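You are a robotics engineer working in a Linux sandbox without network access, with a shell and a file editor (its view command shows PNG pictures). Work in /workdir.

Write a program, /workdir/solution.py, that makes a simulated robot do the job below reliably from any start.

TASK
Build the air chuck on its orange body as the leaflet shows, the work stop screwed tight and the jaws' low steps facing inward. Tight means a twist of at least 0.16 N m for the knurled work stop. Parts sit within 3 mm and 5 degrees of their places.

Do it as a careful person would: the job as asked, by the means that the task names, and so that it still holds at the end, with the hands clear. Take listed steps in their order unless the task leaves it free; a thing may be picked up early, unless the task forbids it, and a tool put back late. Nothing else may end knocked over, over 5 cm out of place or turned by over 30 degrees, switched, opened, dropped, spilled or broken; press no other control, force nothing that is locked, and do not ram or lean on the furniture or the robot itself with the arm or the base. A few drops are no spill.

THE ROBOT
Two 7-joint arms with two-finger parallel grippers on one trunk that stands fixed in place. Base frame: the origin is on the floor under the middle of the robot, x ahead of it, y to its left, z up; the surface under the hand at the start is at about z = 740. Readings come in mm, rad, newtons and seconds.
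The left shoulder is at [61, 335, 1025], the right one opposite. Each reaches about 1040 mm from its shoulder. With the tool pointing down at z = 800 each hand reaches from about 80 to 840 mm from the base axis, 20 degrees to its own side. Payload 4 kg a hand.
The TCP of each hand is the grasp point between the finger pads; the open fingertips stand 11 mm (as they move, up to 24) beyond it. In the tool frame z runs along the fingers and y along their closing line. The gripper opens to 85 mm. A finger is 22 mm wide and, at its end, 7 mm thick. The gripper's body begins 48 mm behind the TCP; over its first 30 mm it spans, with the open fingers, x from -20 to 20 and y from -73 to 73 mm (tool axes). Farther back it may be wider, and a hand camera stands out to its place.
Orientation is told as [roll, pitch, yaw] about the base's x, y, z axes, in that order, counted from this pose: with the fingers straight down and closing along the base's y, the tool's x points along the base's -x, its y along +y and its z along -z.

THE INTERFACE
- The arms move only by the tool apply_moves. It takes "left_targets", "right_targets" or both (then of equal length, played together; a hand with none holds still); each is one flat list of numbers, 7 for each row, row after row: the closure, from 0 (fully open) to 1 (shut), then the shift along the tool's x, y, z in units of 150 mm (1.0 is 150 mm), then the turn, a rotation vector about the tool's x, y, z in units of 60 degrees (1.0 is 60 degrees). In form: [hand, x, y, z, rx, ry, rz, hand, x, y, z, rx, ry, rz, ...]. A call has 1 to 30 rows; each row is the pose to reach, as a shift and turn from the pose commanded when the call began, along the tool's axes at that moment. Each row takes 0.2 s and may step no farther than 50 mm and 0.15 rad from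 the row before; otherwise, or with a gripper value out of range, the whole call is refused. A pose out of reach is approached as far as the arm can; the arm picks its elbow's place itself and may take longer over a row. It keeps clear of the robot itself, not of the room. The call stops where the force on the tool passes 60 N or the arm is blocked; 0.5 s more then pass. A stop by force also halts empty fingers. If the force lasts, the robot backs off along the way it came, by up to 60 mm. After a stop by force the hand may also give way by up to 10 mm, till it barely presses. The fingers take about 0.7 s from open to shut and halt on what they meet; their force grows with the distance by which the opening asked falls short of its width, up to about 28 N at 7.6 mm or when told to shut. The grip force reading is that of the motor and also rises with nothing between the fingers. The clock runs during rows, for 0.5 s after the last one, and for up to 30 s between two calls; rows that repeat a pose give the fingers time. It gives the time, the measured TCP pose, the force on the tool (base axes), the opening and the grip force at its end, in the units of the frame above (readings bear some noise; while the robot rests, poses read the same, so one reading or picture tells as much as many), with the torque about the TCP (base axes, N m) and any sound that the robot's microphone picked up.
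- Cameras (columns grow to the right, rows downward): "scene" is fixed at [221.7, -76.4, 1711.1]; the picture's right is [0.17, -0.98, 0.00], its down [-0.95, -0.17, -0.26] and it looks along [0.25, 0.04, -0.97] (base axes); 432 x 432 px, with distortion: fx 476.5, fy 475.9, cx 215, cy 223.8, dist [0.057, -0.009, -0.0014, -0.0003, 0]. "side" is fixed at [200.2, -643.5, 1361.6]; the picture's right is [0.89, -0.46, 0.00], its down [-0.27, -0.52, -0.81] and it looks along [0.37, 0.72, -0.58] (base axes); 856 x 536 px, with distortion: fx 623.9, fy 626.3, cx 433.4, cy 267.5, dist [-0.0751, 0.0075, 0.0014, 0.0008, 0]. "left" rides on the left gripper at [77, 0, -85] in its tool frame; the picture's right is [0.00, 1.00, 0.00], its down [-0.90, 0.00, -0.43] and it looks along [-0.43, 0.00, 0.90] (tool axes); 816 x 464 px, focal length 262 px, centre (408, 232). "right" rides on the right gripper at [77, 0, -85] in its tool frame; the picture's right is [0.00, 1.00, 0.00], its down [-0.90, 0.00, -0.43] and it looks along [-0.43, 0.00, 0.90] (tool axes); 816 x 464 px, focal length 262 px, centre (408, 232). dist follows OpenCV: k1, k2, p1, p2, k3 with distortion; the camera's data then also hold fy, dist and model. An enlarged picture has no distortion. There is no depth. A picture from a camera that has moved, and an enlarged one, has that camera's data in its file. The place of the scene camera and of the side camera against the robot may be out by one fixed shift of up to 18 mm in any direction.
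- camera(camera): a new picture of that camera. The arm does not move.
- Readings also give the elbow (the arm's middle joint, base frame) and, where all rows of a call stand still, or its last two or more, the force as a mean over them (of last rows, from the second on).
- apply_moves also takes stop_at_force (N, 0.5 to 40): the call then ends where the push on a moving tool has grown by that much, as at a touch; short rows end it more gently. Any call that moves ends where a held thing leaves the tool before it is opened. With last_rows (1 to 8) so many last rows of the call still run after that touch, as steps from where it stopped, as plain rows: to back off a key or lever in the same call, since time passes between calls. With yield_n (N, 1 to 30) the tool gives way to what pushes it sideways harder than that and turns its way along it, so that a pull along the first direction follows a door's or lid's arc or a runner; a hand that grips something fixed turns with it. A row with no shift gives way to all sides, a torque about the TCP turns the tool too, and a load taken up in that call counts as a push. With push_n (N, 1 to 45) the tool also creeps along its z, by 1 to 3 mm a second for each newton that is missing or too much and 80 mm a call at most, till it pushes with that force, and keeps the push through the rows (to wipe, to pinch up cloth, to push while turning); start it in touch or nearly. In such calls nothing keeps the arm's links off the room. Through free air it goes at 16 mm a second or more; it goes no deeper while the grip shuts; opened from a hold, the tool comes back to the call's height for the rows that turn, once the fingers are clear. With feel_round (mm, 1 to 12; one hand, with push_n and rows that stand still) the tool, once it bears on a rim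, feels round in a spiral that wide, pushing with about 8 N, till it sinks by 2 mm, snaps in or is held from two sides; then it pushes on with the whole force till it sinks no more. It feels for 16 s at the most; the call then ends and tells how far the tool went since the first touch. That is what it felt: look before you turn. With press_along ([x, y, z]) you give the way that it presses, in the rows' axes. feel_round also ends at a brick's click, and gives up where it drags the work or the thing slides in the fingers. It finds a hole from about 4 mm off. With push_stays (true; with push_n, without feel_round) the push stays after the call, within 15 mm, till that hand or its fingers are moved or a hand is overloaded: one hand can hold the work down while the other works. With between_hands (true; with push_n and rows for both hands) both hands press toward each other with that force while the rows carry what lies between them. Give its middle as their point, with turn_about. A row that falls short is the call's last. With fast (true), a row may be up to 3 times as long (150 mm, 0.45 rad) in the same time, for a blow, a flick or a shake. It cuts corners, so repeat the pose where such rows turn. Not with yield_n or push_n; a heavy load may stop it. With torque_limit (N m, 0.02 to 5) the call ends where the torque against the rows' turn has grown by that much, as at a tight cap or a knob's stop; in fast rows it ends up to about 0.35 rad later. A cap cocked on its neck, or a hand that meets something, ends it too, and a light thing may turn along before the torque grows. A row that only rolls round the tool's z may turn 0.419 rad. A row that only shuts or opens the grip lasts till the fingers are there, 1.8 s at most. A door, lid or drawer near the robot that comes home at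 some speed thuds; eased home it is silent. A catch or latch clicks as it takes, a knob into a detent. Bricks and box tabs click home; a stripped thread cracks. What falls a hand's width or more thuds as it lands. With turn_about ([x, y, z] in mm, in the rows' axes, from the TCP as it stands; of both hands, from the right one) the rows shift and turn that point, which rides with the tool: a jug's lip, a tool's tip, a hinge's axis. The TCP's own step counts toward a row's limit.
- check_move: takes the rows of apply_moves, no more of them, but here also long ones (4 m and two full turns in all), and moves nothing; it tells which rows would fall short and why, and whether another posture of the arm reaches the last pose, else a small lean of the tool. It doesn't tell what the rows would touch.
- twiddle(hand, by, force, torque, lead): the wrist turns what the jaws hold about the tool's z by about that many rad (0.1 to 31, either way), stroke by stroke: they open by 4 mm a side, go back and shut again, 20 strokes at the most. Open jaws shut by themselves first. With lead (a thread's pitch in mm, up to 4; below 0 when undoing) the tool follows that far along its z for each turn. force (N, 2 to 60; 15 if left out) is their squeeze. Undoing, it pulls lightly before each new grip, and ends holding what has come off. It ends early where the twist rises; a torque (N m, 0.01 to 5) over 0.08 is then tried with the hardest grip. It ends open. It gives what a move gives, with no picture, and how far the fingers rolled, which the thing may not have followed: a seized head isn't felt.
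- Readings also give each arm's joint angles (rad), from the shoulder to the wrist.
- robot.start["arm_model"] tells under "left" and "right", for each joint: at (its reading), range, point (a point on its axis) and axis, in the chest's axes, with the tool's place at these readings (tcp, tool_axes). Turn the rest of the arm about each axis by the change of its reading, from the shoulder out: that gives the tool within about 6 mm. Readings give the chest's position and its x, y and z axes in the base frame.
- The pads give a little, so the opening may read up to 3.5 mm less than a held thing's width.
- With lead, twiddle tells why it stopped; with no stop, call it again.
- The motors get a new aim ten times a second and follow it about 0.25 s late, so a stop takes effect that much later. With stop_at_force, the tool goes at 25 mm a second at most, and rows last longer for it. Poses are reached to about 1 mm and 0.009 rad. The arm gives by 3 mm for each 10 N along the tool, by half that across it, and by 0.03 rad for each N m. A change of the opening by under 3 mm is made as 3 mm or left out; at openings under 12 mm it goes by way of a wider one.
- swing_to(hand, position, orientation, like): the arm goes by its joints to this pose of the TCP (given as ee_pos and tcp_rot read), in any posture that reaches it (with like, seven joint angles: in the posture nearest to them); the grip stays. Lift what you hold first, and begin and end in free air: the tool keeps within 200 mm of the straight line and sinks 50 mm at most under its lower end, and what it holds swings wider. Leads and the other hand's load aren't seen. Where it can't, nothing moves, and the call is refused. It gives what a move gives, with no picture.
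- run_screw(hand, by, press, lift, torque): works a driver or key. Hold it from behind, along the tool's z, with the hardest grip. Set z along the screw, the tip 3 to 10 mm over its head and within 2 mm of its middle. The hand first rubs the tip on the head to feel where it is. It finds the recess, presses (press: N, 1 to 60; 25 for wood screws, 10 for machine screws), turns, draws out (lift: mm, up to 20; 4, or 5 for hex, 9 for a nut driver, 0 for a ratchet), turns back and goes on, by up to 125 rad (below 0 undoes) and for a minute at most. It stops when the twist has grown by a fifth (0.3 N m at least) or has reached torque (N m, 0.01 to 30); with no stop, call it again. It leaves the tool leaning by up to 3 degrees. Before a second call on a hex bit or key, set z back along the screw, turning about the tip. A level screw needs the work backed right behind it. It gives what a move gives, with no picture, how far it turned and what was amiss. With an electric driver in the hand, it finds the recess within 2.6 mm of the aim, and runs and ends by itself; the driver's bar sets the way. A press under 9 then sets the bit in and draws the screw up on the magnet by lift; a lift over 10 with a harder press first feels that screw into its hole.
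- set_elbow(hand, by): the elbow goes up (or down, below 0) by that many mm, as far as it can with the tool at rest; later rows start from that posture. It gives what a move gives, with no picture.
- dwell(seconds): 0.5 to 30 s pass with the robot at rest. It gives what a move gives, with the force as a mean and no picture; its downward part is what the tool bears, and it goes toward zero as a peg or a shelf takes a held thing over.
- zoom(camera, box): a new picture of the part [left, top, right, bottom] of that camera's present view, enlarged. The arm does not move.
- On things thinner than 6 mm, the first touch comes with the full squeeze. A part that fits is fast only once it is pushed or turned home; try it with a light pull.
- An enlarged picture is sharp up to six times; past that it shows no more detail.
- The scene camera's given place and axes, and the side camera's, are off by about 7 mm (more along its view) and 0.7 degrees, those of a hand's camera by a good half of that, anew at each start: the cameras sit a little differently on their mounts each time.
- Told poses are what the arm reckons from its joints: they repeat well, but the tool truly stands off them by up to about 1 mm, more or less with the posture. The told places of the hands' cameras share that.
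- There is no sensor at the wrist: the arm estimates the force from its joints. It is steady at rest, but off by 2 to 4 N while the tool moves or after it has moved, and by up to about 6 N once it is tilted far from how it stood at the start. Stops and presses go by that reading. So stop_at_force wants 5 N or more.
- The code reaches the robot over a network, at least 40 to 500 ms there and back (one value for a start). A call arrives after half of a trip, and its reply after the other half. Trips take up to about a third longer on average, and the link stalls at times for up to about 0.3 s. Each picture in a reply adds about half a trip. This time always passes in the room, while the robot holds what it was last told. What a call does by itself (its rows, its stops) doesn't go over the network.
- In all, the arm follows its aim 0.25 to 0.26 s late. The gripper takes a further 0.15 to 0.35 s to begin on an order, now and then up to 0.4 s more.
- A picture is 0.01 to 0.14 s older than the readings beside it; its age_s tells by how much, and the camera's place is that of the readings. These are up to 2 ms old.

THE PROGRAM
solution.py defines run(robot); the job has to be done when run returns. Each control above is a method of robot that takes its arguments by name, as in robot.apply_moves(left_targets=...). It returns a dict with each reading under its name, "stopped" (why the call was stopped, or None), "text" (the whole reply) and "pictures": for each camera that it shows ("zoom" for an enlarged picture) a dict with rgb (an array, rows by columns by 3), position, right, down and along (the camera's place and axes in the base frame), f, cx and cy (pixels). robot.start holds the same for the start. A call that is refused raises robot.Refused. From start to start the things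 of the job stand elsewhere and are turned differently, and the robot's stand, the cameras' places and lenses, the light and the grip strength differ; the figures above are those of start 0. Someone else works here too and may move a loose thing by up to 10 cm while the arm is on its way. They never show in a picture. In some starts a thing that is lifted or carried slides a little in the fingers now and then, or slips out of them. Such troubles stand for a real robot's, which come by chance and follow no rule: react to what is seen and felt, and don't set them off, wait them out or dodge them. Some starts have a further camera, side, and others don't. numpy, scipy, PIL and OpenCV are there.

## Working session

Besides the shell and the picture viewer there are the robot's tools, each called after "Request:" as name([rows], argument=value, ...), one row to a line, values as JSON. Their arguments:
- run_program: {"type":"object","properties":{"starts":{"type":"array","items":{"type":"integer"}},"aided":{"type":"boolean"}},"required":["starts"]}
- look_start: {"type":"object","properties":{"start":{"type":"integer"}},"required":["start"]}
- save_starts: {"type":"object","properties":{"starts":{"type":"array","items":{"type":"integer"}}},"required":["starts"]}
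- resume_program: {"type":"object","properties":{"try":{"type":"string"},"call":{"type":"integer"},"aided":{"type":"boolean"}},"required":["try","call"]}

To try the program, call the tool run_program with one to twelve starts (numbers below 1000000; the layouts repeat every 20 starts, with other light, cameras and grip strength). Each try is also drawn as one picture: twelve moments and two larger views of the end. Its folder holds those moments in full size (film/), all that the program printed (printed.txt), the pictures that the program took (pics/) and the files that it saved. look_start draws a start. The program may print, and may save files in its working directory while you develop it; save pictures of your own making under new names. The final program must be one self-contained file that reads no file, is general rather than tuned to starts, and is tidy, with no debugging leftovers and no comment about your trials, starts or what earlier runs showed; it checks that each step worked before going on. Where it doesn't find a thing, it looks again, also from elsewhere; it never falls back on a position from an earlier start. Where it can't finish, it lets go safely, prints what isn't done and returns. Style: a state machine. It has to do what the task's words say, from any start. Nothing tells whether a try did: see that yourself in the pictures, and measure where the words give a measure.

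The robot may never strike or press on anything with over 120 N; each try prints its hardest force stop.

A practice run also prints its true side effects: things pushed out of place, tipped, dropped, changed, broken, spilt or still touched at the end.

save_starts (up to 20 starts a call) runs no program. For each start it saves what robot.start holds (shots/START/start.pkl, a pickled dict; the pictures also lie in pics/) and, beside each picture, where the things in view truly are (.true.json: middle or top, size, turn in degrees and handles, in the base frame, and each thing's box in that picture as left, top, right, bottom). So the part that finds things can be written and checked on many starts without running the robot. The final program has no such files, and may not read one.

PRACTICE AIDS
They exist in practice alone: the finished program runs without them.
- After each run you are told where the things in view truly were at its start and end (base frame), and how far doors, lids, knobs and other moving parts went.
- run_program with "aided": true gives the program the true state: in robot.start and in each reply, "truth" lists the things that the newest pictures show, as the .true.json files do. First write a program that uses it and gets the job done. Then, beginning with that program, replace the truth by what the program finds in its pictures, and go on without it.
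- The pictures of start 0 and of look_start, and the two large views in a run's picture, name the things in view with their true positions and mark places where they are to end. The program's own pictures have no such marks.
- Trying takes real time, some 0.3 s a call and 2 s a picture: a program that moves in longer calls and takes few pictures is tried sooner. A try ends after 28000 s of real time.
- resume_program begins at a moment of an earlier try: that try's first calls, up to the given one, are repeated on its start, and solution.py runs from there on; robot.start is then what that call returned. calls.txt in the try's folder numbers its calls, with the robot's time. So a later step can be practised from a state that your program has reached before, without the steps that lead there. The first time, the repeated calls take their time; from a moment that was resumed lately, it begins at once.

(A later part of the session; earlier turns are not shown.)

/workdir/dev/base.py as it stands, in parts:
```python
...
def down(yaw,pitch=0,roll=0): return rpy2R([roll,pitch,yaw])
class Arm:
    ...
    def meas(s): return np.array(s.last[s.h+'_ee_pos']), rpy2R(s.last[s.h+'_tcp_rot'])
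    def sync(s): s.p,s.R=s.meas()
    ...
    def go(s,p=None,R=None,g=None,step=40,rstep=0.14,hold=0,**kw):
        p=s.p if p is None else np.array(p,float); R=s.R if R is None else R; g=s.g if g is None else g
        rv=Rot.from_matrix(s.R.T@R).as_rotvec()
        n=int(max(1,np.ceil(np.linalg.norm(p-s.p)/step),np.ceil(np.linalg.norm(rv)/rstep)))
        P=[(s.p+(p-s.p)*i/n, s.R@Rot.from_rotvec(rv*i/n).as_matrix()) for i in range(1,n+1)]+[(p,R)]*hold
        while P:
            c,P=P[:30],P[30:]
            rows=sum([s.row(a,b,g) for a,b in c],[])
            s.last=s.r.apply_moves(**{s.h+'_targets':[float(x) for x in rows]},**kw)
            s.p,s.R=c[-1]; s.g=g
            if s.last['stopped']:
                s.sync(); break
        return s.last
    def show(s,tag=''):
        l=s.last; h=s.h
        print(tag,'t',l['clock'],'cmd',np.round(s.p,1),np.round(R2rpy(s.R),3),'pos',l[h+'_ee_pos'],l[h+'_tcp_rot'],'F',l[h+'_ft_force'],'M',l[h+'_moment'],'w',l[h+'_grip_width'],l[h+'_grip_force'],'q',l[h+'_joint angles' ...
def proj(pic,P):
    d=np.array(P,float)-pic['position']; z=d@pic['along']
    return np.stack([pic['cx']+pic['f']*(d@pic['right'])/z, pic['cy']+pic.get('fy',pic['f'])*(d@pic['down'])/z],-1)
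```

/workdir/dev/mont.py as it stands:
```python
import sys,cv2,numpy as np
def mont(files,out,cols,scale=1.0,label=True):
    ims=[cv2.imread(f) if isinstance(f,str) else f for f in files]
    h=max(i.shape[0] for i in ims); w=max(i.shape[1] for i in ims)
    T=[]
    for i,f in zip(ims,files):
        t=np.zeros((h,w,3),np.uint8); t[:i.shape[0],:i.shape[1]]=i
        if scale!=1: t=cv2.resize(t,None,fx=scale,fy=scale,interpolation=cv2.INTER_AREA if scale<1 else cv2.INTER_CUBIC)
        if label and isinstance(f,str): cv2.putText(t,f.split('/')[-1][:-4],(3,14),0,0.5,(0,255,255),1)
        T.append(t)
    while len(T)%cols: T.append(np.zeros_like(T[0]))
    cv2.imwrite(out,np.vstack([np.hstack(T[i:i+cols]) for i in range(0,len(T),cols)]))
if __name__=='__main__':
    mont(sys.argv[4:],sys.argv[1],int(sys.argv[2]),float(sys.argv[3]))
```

```bash
cd /workdir; cut -c1-230 runs/004_start0/printed.txt | sed 's/F \[.*w 85.2//' | head -45; ls runs/004_start0/pics/*zoom*.png | wc -l
```

```text
body t 2.4 cmd [597.5  48.  911.4] [0.  0.2 0. ] pos [597.5, 48.1, 911.6] [0.0, 0.199, 0.002]  0.1 q [0.304, 1.023, -0.449, 0.712, 0.271, 1.627, 2.548] stop None
body t 5.1 cmd [464.7  48.  880.6] [ 0.   -0.45  0.  ] pos [464.4, 47.9, 880.5] [0.0, -0.451, 0.0]  0.0 q [0.775, 0.468, -0.04, 1.979, 0.77, 0.496, 1.684] stop None
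body t 7.7 cmd [502.3   3.  890.4] [ 0.  -0.3  0.9] pos [501.6, 2.9, 890.4] [0.004, -0.299, 0.897]  0.1 q [0.799, 0.728, -0.002, 1.351, 0.33, 1.127, 1.292] stop None
body t 10.3 cmd [543.1  26.3 902.5] [0.  0.  1.8] pos [542.6, 26.3, 902.6] [0.002, 0.0, 1.799]  0.1 q [0.607, 0.733, 0.093, 1.248, -0.07, 1.164, 0.833] stop None
body t 15.6 cmd [502.3  93.  890.4] [-0.  -0.3 -0.9] pos [501.9, 92.6, 890.3] [0.004, -0.304, -0.901]  0.1 q [-0.175, 0.641, -0.878, 1.838, 0.639, 0.651, 3.044] stop None
body t 18.0 cmd [543.1  69.7 902.5] [ 0.   0.  -1.8] pos [522.4, 81.2, 896.5] [0.033, -0.15, -1.36]  0.1 q [-0.147, 1.487, -2.002, 1.569, 1.531, 1.855, 3.056] stop None
body t 21.8 cmd [515.8  48.  902.5] [0. 0. 0.] pos [507.2, 49.9, 899.7] [-0.15, -0.002, 0.438]  0.1 q [-0.133, 1.319, -1.778, 1.559, 1.368, 1.635, 1.232] stop None
cover t 24.4 cmd [661.4 246.  873.4] [0.  0.2 0. ] pos [557.5, 285.5, 840.9] [-0.155, 0.199, 0.41]  0.1 q [-0.611, 1.52, -1.831, 1.457, 1.311, 1.738, 1.81] stop None
cover t 26.9 cmd [536.5 246.  846.4] [ 0.   -0.45  0.  ] pos [445.7, 228.5, 815.1] [-0.164, -0.449, 0.512]  0.1 q [-0.386, 1.241, -1.527, 2.379, 1.773, 1.562, 0.653] stop None
cover t 29.6 cmd [570.5 206.3 855.1] [ 0.  -0.3  0.9] pos [492.8, 208.9, 829.4] [-0.096, -0.183, 1.363]  0.1 q [-0.337, 1.264, -1.553, 1.857, 1.422, 1.62, 0.281] stop None
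cover t 32.2 cmd [606.1 228.5 865.5] [0.  0.  1.8] pos [515.6, 244.8, 836.1] [0.035, 0.15, 2.241]  0.0 q [-0.634, 1.319, -1.635, 1.813, 1.319, 1.417, -0.284] stop None
cover t 37.4 cmd [570.5 285.7 855.1] [-0.  -0.3 -0.9] pos [459.4, 279.2, 816.8] [-0.101, -0.42, -0.424]  0.0 q [-0.911, 1.471, -1.742, 2.297, 1.676, 1.312, 2.157] stop None
cover t 39.7 cmd [606.1 263.5 865.5] [ 0.   0.  -1.8] pos [492.5, 276.5, 828.0] [0.028, -0.211, -1.189]  0.1 q [-0.658, 1.695, -2.046, 1.953, 1.559, 1.848, 3.065] stop None
cover t 43.6 cmd [584.1 246.  865.5] [0. 0. 0.] pos [484.0, 250.2, 832.3] [-0.208, 0.016, 0.616]  0.1 q [-0.667, 1.52, -1.862, 1.974, 1.468, 1.618, 1.197] stop None
stop t 45.6 cmd [437.4 233.  858.4] [0.  0.2 0. ] pos [372.4, 154.2, 830.5] [-0.209, 0.211, 0.574]  0.1 q [-0.503, 1.539, -1.885, 2.142, 1.34, 1.52, 0.873] stop None
stop t 48.2 cmd [320.3 233.  835.1] [ 0.   -0.45  0.  ] pos [279.7, 82.0, 809.8] [-0.231, -0.421, 0.712]  0.0 q [0.478, 1.028, -1.286, 2.346, 1.457, 1.47, -0.239] stop None
stop t 50.8 cmd [350.7 198.6 842.8] [ 0.  -0.3  0.9] pos [322.8, 73.5, 824.2] [-0.115, -0.124, 1.546]  0.1 q [0.119, 1.031, -1.368, 2.047, 1.204, 1.332, -0.436] stop None
stop t 53.5 cmd [381.1 219.7 851.4] [0.  0.  1.8] pos [335.1, 110.3, 827.7] [0.068, 0.198, 2.422]  0.1 q [-0.281, 0.948, -1.415, 2.286, 1.339, 0.932, -1.223] stop None
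stop t 57.2 cmd [350.7 267.4 842.8] [-0.  -0.3 -0.9] pos [302.4, 121.4, 816.3] [-0.318, -0.18, 0.703]  0.0 q [0.007, 1.052, -1.503, 2.534, 1.63, 1.314, -0.108] stop None
stop t 58.5 cmd [381.1 246.3 851.4] [ 0.   0.  -1.8] pos [307.5, 123.8, 817.6] [-0.305, -0.18, 0.571]  0.1 q [-0.08, 1.035, -1.503, 2.532, 1.651, 1.234, 0.091] stop None
stop t 62.3 cmd [364.4 233.  851.4] [0. 0. 0.] pos [327.0, 121.8, 824.4] [-0.113, 0.328, 2.325]  0.0 q [-0.145, 1.035, -1.517, 2.473, 1.618, 1.22, -1.585] stop None
piston t 68.0 cmd [ 476.4 -101.   870.4] [0.  0.2 0. ] pos [475.6, -100.9, 870.3] [0.0, 0.199, -0.002]  0.1 q [-0.042, 0.904, -0.948, 1.45, 0.586, 1.29, 2.182] stop None
piston t 70.7 cmd [ 359.3 -101.   847.1] [ 0.   -0.45  0.  ] pos [359.1, -101.1, 847.1] [0.002, -0.447, 0.004]  0.1 q [0.661, 0.414, -0.353, 2.342, 1.335, 0.517, 0.946] stop None
piston t 73.7 cmd [ 389.7 -135.4  854.8] [ 0.  -0.3  0.9] pos [390.1, -135.4, 854.5] [0.002, -0.302, 0.899]  0.0 q [-0.375, 0.623, -1.112, 2.248, 1.084, 0.517, 2.524] stop None
piston t 76.7 cmd [ 420.1 -114.3  863.4] [0.  0.  1.8] pos [416.5, -116.1, 862.1] [-0.015, -0.03, 1.712]  0.0 q [-0.11, 1.609, -2.089, 1.887, 1.457, 2.047, 3.063] stop None
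piston t 81.9 cmd [389.7 -66.6 854.8] [-0.  -0.3 -0.9] pos [390.5, -65.5, 854.7] [0.022, -0.281, -0.997]  0.0 q [0.133, 1.147, -1.478, 1.817, 1.267, 1.655, 0.251] stop None
piston t 84.5 cmd [420.1 -87.7 863.4] [ 0.   0.  -1.8] pos [418.6, -90.0, 863.1] [-0.004, 0.03, -1.888]  0.0 q [-0.185, 1.138, -1.545, 1.824, 1.162, 1.414, -0.354] stop None
piston t 88.4 cmd [ 403.4 -101.   863.4] [0. 0. 0.] pos [400.6, -101.9, 862.3] [0.032, -0.007, -0.087]  0.0 q [-0.183, 1.328, -1.773, 1.901, 1.29, 1.651, 1.297] stop None
master t 91.0 cmd [ 660.4 -169.   870.4] [0.  0.2 0. ] pos [651.0, -193.3, 869.1] [0.031, 0.192, -0.087]  0.0 q [-0.138, 1.358, -1.571, 0.784, 1.26, 1.838, 2.363] stop None
master t 93.6 cmd [ 543.3 -169.   847.1] [ 0.   -0.45  0.  ] pos [534.3, -181.5, 845.3] [0.033, -0.459, -0.101]  0.1 q [-0.38, 1.168, -1.487, 2.054, 1.71, 1.374, 1.328] stop None
master t 96.3 cmd [ 573.7 -203.4  854.8] [ 0.  -0.3  0.9] pos [561.2, -218.0, 851.6] [0.016, -0.328, 0.81]  0.1 q [-0.637, 1.384, -1.716, 1.812, 1.466, 1.354, 2.747] stop None
master t 98.1 cmd [ 604.1 -182.3  863.4] [0.  0.  1.8] pos [571.2, -212.8, 854.6] [-0.025, -0.237, 1.094]  0.1 q [-0.492, 1.578, -1.969, 1.674, 1.581, 1.733, 3.058] stop None
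master t 103.3 cmd [ 573.7 -134.6  854.8] [-0.  -0.3 -0.9] pos [579.7, -156.6, 858.3] [0.127, -0.096, -1.632]  0.1 q [-0.206, 1.333, -1.637, 1.473, 1.487, 1.723, 0.248] stop None
master t 105.9 cmd [ 604.1 -155.7  863.4] [ 0.   0.  -1.8] pos [588.5, -193.5, 860.9] [-0.08, 0.223, -2.517]  0.1 q [-0.487, 1.396, -1.744, 1.593, 1.428, 1.503, -0.501] stop None
master t 109.8 cmd [ 587.4 -169.   863.4] [0. 0. 0.] pos [567.0, -192.3, 858.6] [0.234, 0.028, -0.705]  0.1 q [-0.489, 1.459, -1.826, 1.672, 1.484, 1.581, 1.225] stop None
top t 111.6 cmd [ 536.4 -244.   871.4] [0.  0.2 0. ] pos [479.8, -216.0, 850.2] [0.244, 0.225, -0.658]  0.2 q [-0.648, 1.555, -1.913, 1.85, 1.325, 1.59, 1.21] stop None
top t 114.1 cmd [ 419.3 -244.   848.1] [ 0.   -0.45  0.  ] pos [394.0, -136.2, 830.9] [0.26, -0.409, -0.815]  0.1 q [0.014, 1.08, -1.422, 2.295, 1.58, 1.527, 0.101] stop None
top t 116.9 cmd [ 449.7 -278.4  855.8] [ 0.  -0.3  0.9] pos [395.1, -181.8, 829.5] [0.19, -0.456, 0.12]  0.0 q [-0.527, 1.079, -1.503, 2.529, 1.869, 1.11, 1.134] stop None
top t 119.8 cmd [ 480.1 -257.3  864.4] [0.  0.  1.8] pos [428.6, -188.9, 841.9] [-0.021, -0.237, 1.096]  0.0 q [-0.606, 1.197, -1.625, 2.131, 1.344, 1.211, 2.695] stop None
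top t 125.0 cmd [ 449.7 -209.6  855.8] [-0.  -0.3 -0.9] pos [437.5, -131.7, 845.5] [0.126, -0.091, -1.63]  0.1 q [-0.126, 0.883, -1.189, 1.899, 1.094, 1.162, -0.017] stop None
top t 127.7 cmd [ 480.1 -230.7  864.4] [ 0.   0.  -1.8] pos [446.2, -168.7, 848.3] [-0.086, 0.221, -2.516]  0.0 q [-0.483, 0.798, -1.183, 2.059, 1.009, 0.738, -0.627] stop None
top t 131.5 cmd [ 463.4 -244.   864.4] [0. 0. 0.] pos [424.9, -168.1, 844.9] [0.234, 0.028, -0.705]  0.1 q [-0.546, 1.031, -1.48, 2.124, 1.267, 1.023, 0.901] stop None
body t 134.9 cmd [597.5  48.  911.4] [0.  0.2 0. ] pos [706.4, -48.3, 955.7] [0.244, 0.223, -0.656]  0.1 q [0.08, 1.244, -1.464, 0.459, 1.038, 1.656, 1.857] stop None
Traceback (most recent call last):
42
```

```bash
cd /workdir; F=($(ls runs/004_start0/pics/*zoom*.png)); python3 dev/mont.py tmp/m.png 2 1 ${F[@]:0:6}; python3 dev/mont.py tmp/m2.png 2 1 ${F[@]:21:3} ${F[@]:28:5}
```

```text
(no output)
```

View /workdir/tmp/m.png

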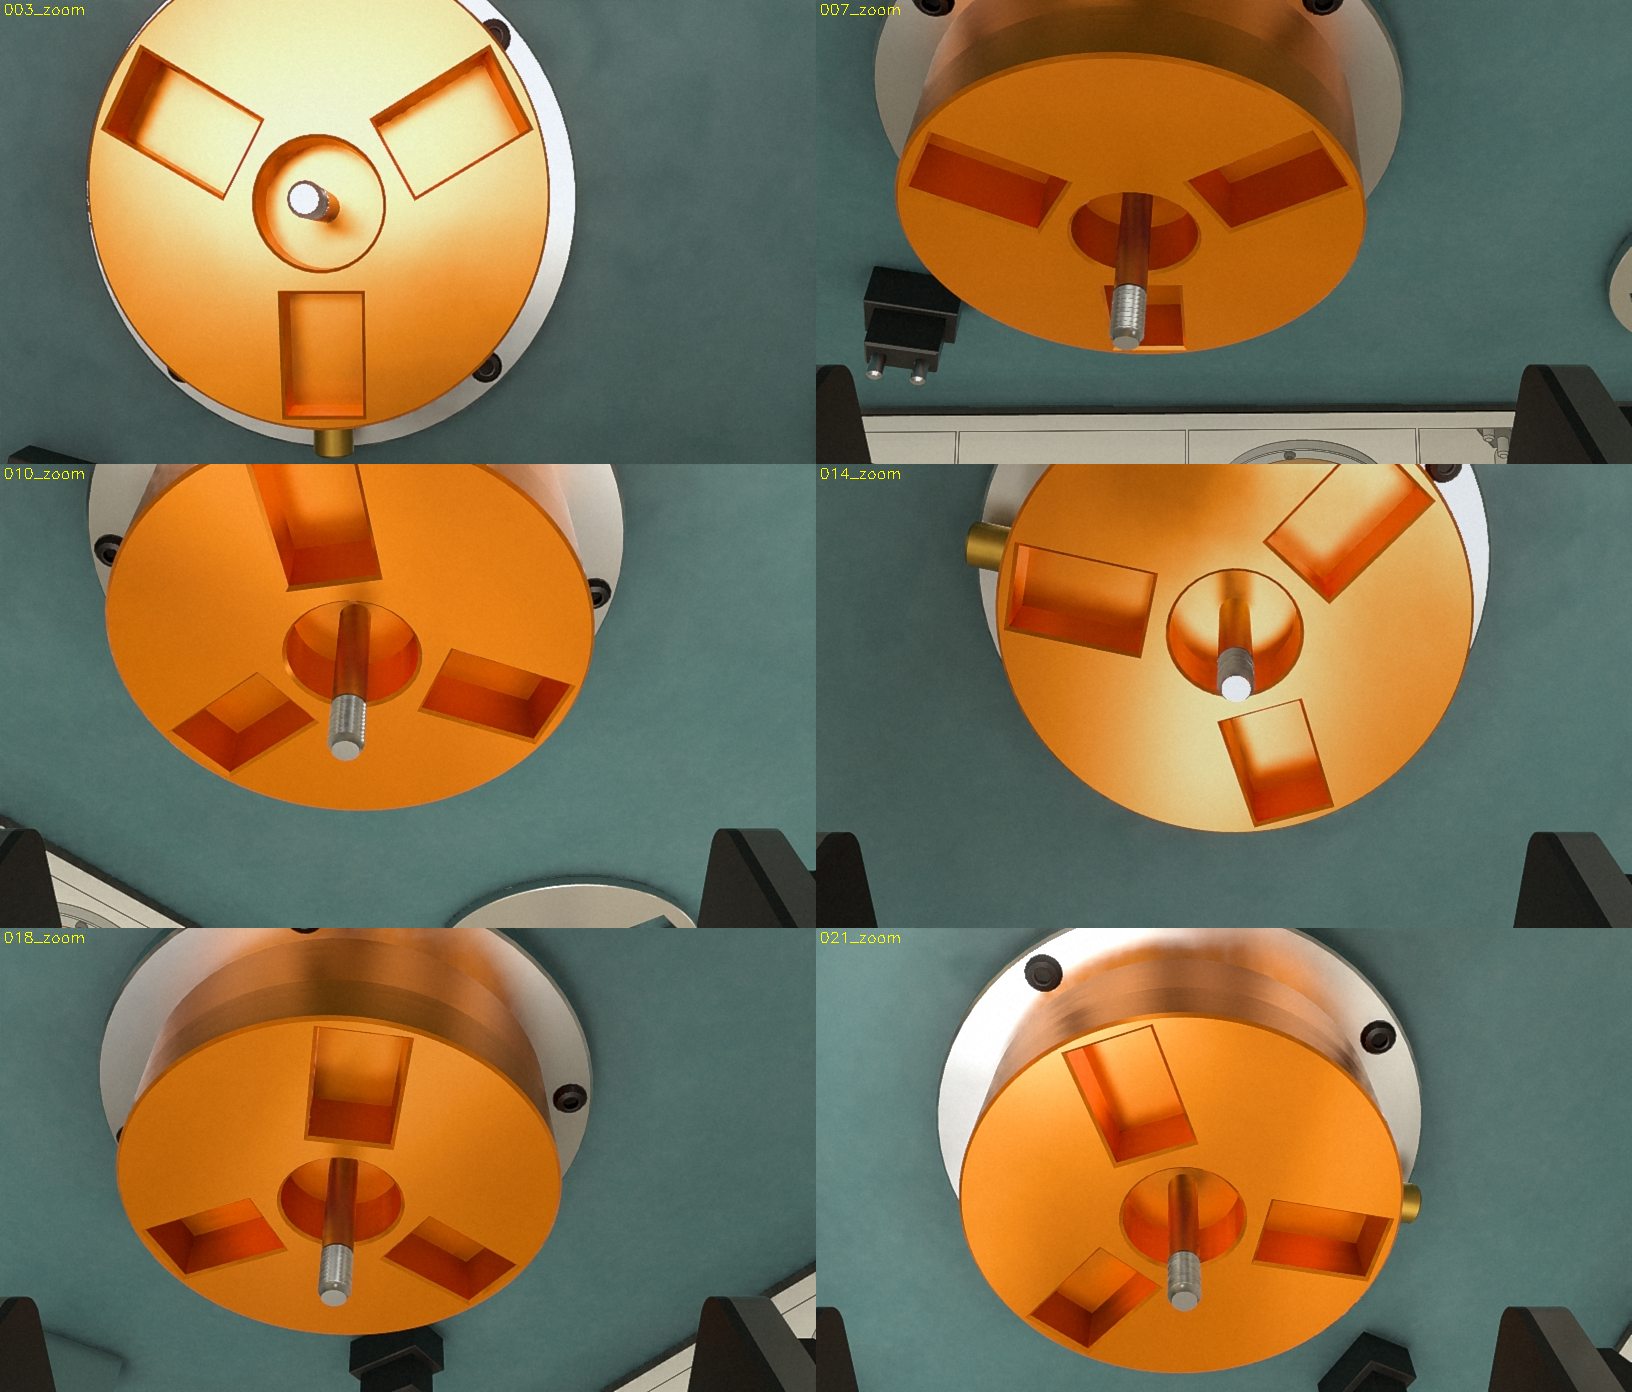

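View /workdir/tmp/m2.png

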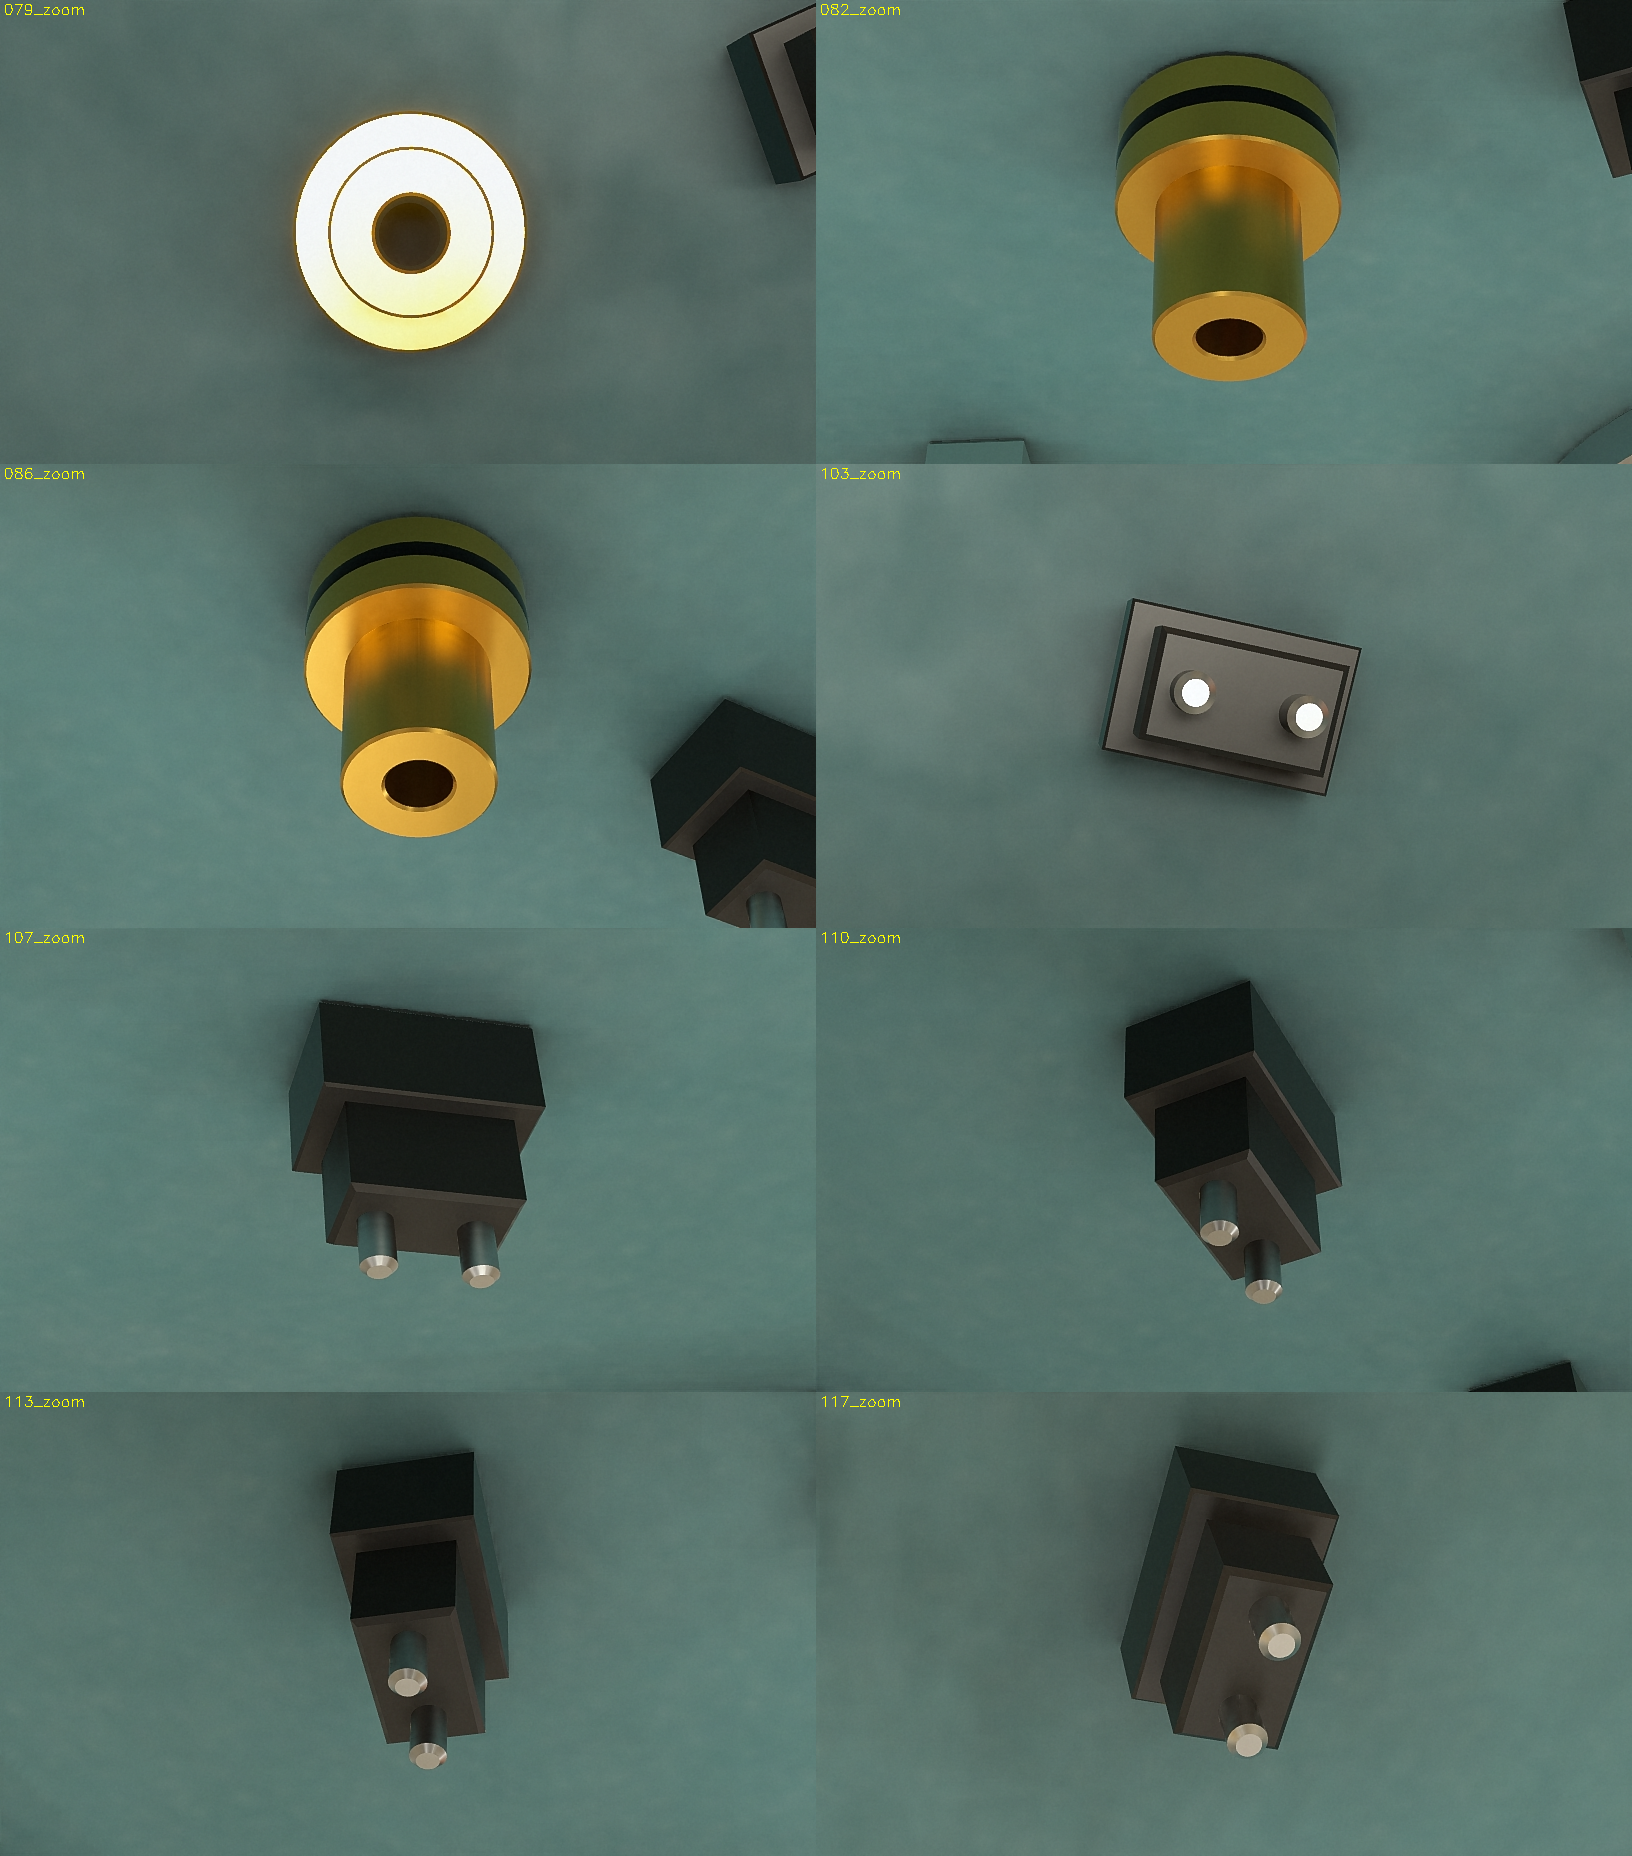

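```bash
cd /workdir; python3 - <<'EOF'
import pickle,numpy as np,cv2
for s in range(20):
    d=pickle.load(open(f'shots/{s}/start.pkl','rb'))
    out=[]
    for c in ('left','right'):
        p=d[c]; hsv=cv2.cvtColor(p['rgb'],cv2.COLOR_RGB2HSV)
        m=((hsv[...,0]>5)&(hsv[...,0]<25)&(hsv[...,1]>170)&(hsv[...,2]>100)).astype(np.uint8)
        m=cv2.morphologyEx(m,cv2.MORPH_CLOSE,np.ones((7,7)))
        n,l,st,ce=cv2.connectedComponentsWithStats(m)
        if n<2: continue
        i=1+np.argmax(st[1:,4]); u=ce[i]
        r=p['along']+p['right']*(u[0]-p['cx'])/p['f']+p['down']*(u[1]-p['cy'])/p['f']
        P=p['position']+r*(775-p['position'][2])/r[2]
        out.append((np.round(P[:2]),int(st[i,4])))
    print(s,out,d['left_ee_pos'],d['right_ee_pos'],d['left_tcp_rot'],d['left']['f'],d['right']['f'],d['chest position'],'side' in d)
EOF
python3 - <<'EOF'
s=open('/workdir/dev/base.py').read()
s=s.replace("""            if s.last['stopped']:
                s.sync(); break
""","""            mp,mR=s.meas()
            if s.last['stopped'] or np.linalg.norm(mp-s.p)>4 or Rot.from_matrix(mR.T@s.R).magnitude()>0.025:
                print('SHORT',s.last['stopped'],[l for l in s.last['text'].split('\\n') if not l.startswith(('left_','right_','chest','clock'))])
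                s.sync(); break
""")
open('/workdir/dev/base.py','w').write(s)
EOF
cat dev/base.py > solution.py; cat >> solution.py <<'EOF'
CAM=np.array([77,0,-85.]); AX=np.array([-0.4315,0,0.9021])
LOG=[]
def snap(robot,A,name,c,rad,full=False):
    p,R=A.meas()
    pic=dict(position=p+R@CAM,along=R@AX,right=R[:,1],down=R@np.array([-0.9021,0,-0.4315]),f=262.3,cx=408,cy=232)
    if full: pic=robot.camera(camera=A.h)['pictures'][A.h]
    u=proj(pic,c); h=max(39,rad*pic['f']/((np.array(c)-pic['position'])@pic['along'])); w=h*816/464
    box=np.clip([u[0]-w,u[1]-h,u[0]+w,u[1]+h],0,[816,464,816,464])
    z=robot.zoom(camera=A.h,box=[int(b) for b in box])['pictures']['zoom']
    LOG.append(dict(name=name,hand=A.h,c=c,pic=pic if full else None,zoom=z,pos=A.last[A.h+'_ee_pos'],rot=A.last[A.h+'_tcp_rot'],q=A.last[A.h+'_joint angles'],w=A.last[A.h+'_grip_width']))
    pickle.dump(LOG,open('log.pkl','wb'))
def look(robot,A,name,c,yaw,pitch,dist,rad,off=0.0):
    R=down(yaw,pitch)
    ax=Rot.from_rotvec([0,off,0]).apply(AX)
    p=np.array(c)-R@(CAM+ax*dist)
    A.go(p,R,hold=4); A.show(name)
    snap(robot,A,name,c,rad)
def run(robot):
    L=Arm(robot,'left'); Rr=Arm(robot,'right')
    views=[(0,0.2,0.25),(0,-0.45,0),(0,0,0),(0.9,-0.3,0),(1.6,0,0),(2.4,-0.3,0),(3.14,0,0),(4.0,0,0),(4.7,0,0)]
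    for k,(name,c,rad,dist) in enumerate([('body',[537,25,780],72,220),('cover',[602,246,752],64,200),('stop',[378,233,747],25,190)]):
        for y,pi,off in (views if k%2==0 else views[::-1]):
            look(robot,L,name,c,y,pi,dist,rad,off)
    L.go([450,300,950],down(2.4))
    for g in (0,0.4,0.7,0.8,1.0):
        L.go(g=g,hold=5); L.show('fingers')
        p,R=L.meas(); snap(robot,L,'fingers',p,40,True)
    L.go([450,300,1050],g=0)
    for k,(name,c,rad,dist) in enumerate([('body',[537,25,780],72,220),('top',[477,-244,760],30,200),('master',[601,-169,759],28,200),('piston',[417,-101,759],28,200)]):
        for y,pi,off in (views if k%2==0 else views[::-1]):
            look(robot,Rr,name,c,-y,pi,dist,rad,off)
    Rr.go([450,-300,950],down(0))
    for g in (0,0.4,0.7,0.8,1.0):
        Rr.go(g=g,hold=5); Rr.show('fingers')
        p,R=Rr.meas(); snap(robot,Rr,'fingers',p,40,True)
EOF
```

```text
Traceback (most recent call last):
  File "<stdin>", line 6, in <module>
KeyError: 'left'
```

Request:
run_program(starts=[0])

```text
start 0: the program ran to its end; ended at 214 s after 159 calls; force stops 0; side effects: none; picture: runs/005_start0/film.png
truly, at the start (base frame, mm): chuck piston middle [417.0, -101.0, 759.0], turned -8.0 degrees; chuck cover middle [602.0, 246.0, 752.0], turned -31.0 degrees; master jaw middle [601.0, -169.0, 759.0], turned 72.0 degrees; stepped top jaw middle [522.0, -147.0, 760.0], turned -177.0 degrees; master jaw middle [396.0, -39.0, 759.0], turned 113.0 degrees; stepped top jaw middle [477.0, -244.0, 760.0], turned -156.0 degrees; master jaw middle [622.0, -58.0, 759.0], turned -107.0 degrees; stepped top jaw middle [525.0, -301.0, 760.0], turned -57.0 degrees; knurled work stop middle [378.0, 233.0, 747.0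], turned -164.0 degrees; blue plug middle [491.0, -507.0, 748.0], turned 0.0 degrees; green plug middle [443.0, -507.0, 748.0], turned 0.0 degrees; orange plug middle [395.0, -507.0, 748.0], turned 0.0 degrees; air chuck leaflet middle [808.0, 37.0, 873.0], turned -89.0 degrees
truly, at the end (base frame, mm): chuck piston middle [417.0, -101.0, 759.0], turned -8.0 degrees; chuck cover middle [602.0, 246.0, 752.0], turned -31.0 degrees; master jaw middle [601.0, -169.0, 759.0], turned 72.0 degrees; stepped top jaw middle [522.0, -147.0, 760.0], turned -177.0 degrees; master jaw middle [396.0, -39.0, 759.0], turned 113.0 degrees; stepped top jaw middle [477.0, -244.0, 760.0], turned -156.0 degrees; master jaw middle [622.0, -58.0, 759.0], turned -107.0 degrees; stepped top jaw middle [525.0, -301.0, 760.0], turned -57.0 degrees; knurled work stop middle [378.0, 233.0, 747.0], turned -164.0 degrees; green plug middle [443.0, -507.0, 748.0], turned 0.0 degrees; blue plug middle [491.0, -507.0, 748.0], turned 0.0 degrees; orange plug middle [395.0, -507.0, 748.0], turned 0.0 degrees; soft jaw pack middle [415.0, 472.0, 750.0], turned -4.0 degrees; brown sample mailer right inner wall middle [400.0, 571.0, 741.0], turned to 0.0 degrees (shut 90.0, open 0.0); brown sample mailer right wall top middle [400.0, 604.0, 741.0], turned to 0.0 degrees (shut 90.0, open 0.0)
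truly, parts that move: brown sample mailer right inner wall turns from 90 (shut) to 0 (open) degrees: 0 at the start, 0 to 0 on the way, 0 at the end; brown sample mailer right wall top turns from 90 (shut) to 0 (open) degrees: 0 at the start, 0 to 0 on the way, 0 at the end; brown sample mailer right lid wing turns from 90 (shut) to 0 (open) degrees: 0 at the start, 0 to 0 on the way, 0 at the end; brown sample mailer right back ear turns from 90 (shut) to 0 (open) degrees: 0 at the start, 0 to 0 on the way, 0 at the end; brown sample mailer right outer wall turns from 90 (shut) to 0 (open) degrees: -0 at the start, -0 to -0 on the way, -0 at the end; brown sample mailer right front ear turns from 90 (shut) to 0 (open) degrees: -0 at the start, -0 to -0 on the way, -0 at the end
 w 85.2 0.0 q [0.489, 0.531, -0.103, 1.833, 0.084, 0.789, -0.641] stop None
piston t 184.0 cmd [444.3 -76.  847.4] [ 0.  -0.3 -2.4] pos [443.7, -76.3, 848.7] [0.002, -0.304, -2.403] F [-1.8, 0.1, 0.0] M [0.01, -0.11, 0.01] w 85.2 0.0 q [0.457, 0.799, -0.272, 1.401, 0.223, 1.278, -0.042] stop None
piston t 187.1 cmd [417.3 -91.7 854.4] [ 0.   0.  -1.6] pos [416.4, -91.8, 856.1] [0.002, -0.009, -1.602] F [-1.4, 0.1, -1.0] M [0.03, -0.17, -0.19] w 85.2 0.1 q [0.237, 0.586, -0.518, 1.831, 0.393, 0.831, 0.585] stop None
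piston t 189.9 cmd [393.9 -72.  847.4] [-0.  -0.3 -0.9] pos [393.6, -72.1, 848.8] [0.002, -0.3, -0.901] F [0.3, -0.2, -1.3] M [-0.02, 0.12, -0.02] w 85.2 0.0 q [0.499, 0.635, -0.548, 1.85, 0.75, 0.981, 0.761] stop None
piston t 192.9 cmd [ 407.7 -101.   854.4] [0. 0. 0.] pos [407.5, -101.5, 855.9] [0.0, 0.003, 0.0] F [-1.7, -0.2, -1.8] M [-0.03, -0.22, -0.05] w 85.2 0.1 q [-0.03, 0.712, -0.941, 1.864, 0.707, 0.944, 1.901] stop None
piston t 195.6 cmd [ 367.1 -101.   840.9] [ 0.   -0.45  0.  ] pos [366.8, -101.2, 842.9] [-0.007, -0.449, -0.002] F [2.7, -1.0, -1.4] M [0.13, 0.47, 0.15] w 85.2 0.1 q [0.625, 0.443, -0.387, 2.325, 1.358, 0.543, 0.934] stop None
piston t 198.8 cmd [ 476.3 -101.   860.4] [0.  0.2 0. ] pos [475.8, -100.8, 861.8] [-0.005, 0.202, -0.003] F [-2.8, 0.8, -0.6] M [-0.13, -0.17, -0.06] w 85.2 0.1 q [-0.014, 0.894, -0.883, 1.454, 0.55, 1.26, 2.213] stop None
fingers t 202.5 cmd [ 450. -300.  950.] [0. 0. 0.] pos [448.6, -299.6, 952.4] [-0.005, -0.004, 0.002] F [0.0, -0.5, -1.8] M [0.15, 0.16, -0.14] w 85.2 0.1 q [-0.66, 0.511, -1.073, 1.808, 0.503, 1.124, 2.557] stop None
fingers t 205.5 cmd [ 450. -300.  950.] [0. 0. 0.] pos [448.6, -299.6, 952.4] [-0.005, -0.004, 0.002] F [0.0, -0.4, -1.7] M [0.14, 0.16, -0.13] w 51.2 0.0 q [-0.66, 0.511, -1.073, 1.808, 0.503, 1.126, 2.557] stop None
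fingers t 208.3 cmd [ 450. -300.  950.] [0. 0. 0.] pos [448.6, -299.6, 952.4] [-0.005, -0.004, 0.002] F [0.0, -0.4, -1.8] M [0.14, 0.17, -0.13] w 25.2 0.0 q [-0.66, 0.511, -1.073, 1.808, 0.503, 1.126, 2.557] stop None
fingers t 210.9 cmd [ 450. -300.  950.] [0. 0. 0.] pos [448.6, -299.6, 952.4] [-0.005, -0.004, 0.002] F [0.1, -0.5, -1.7] M [0.15, 0.17, -0.13] w 17.2 0.1 q [-0.66, 0.511, -1.073, 1.808, 0.503, 1.126, 2.557] stop None
fingers t 213.6 cmd [ 450. -300.  950.] [0. 0. 0.] pos [448.6, -299.6, 952.4] [-0.005, -0.004, 0.002] F [0.0, -0.3, -1.7] M [0.11, 0.18, -0.14] w 0.0 21.3 q [-0.66, 0.511, -1.073, 1.808, 0.503, 1.126, 2.557] stop None
```

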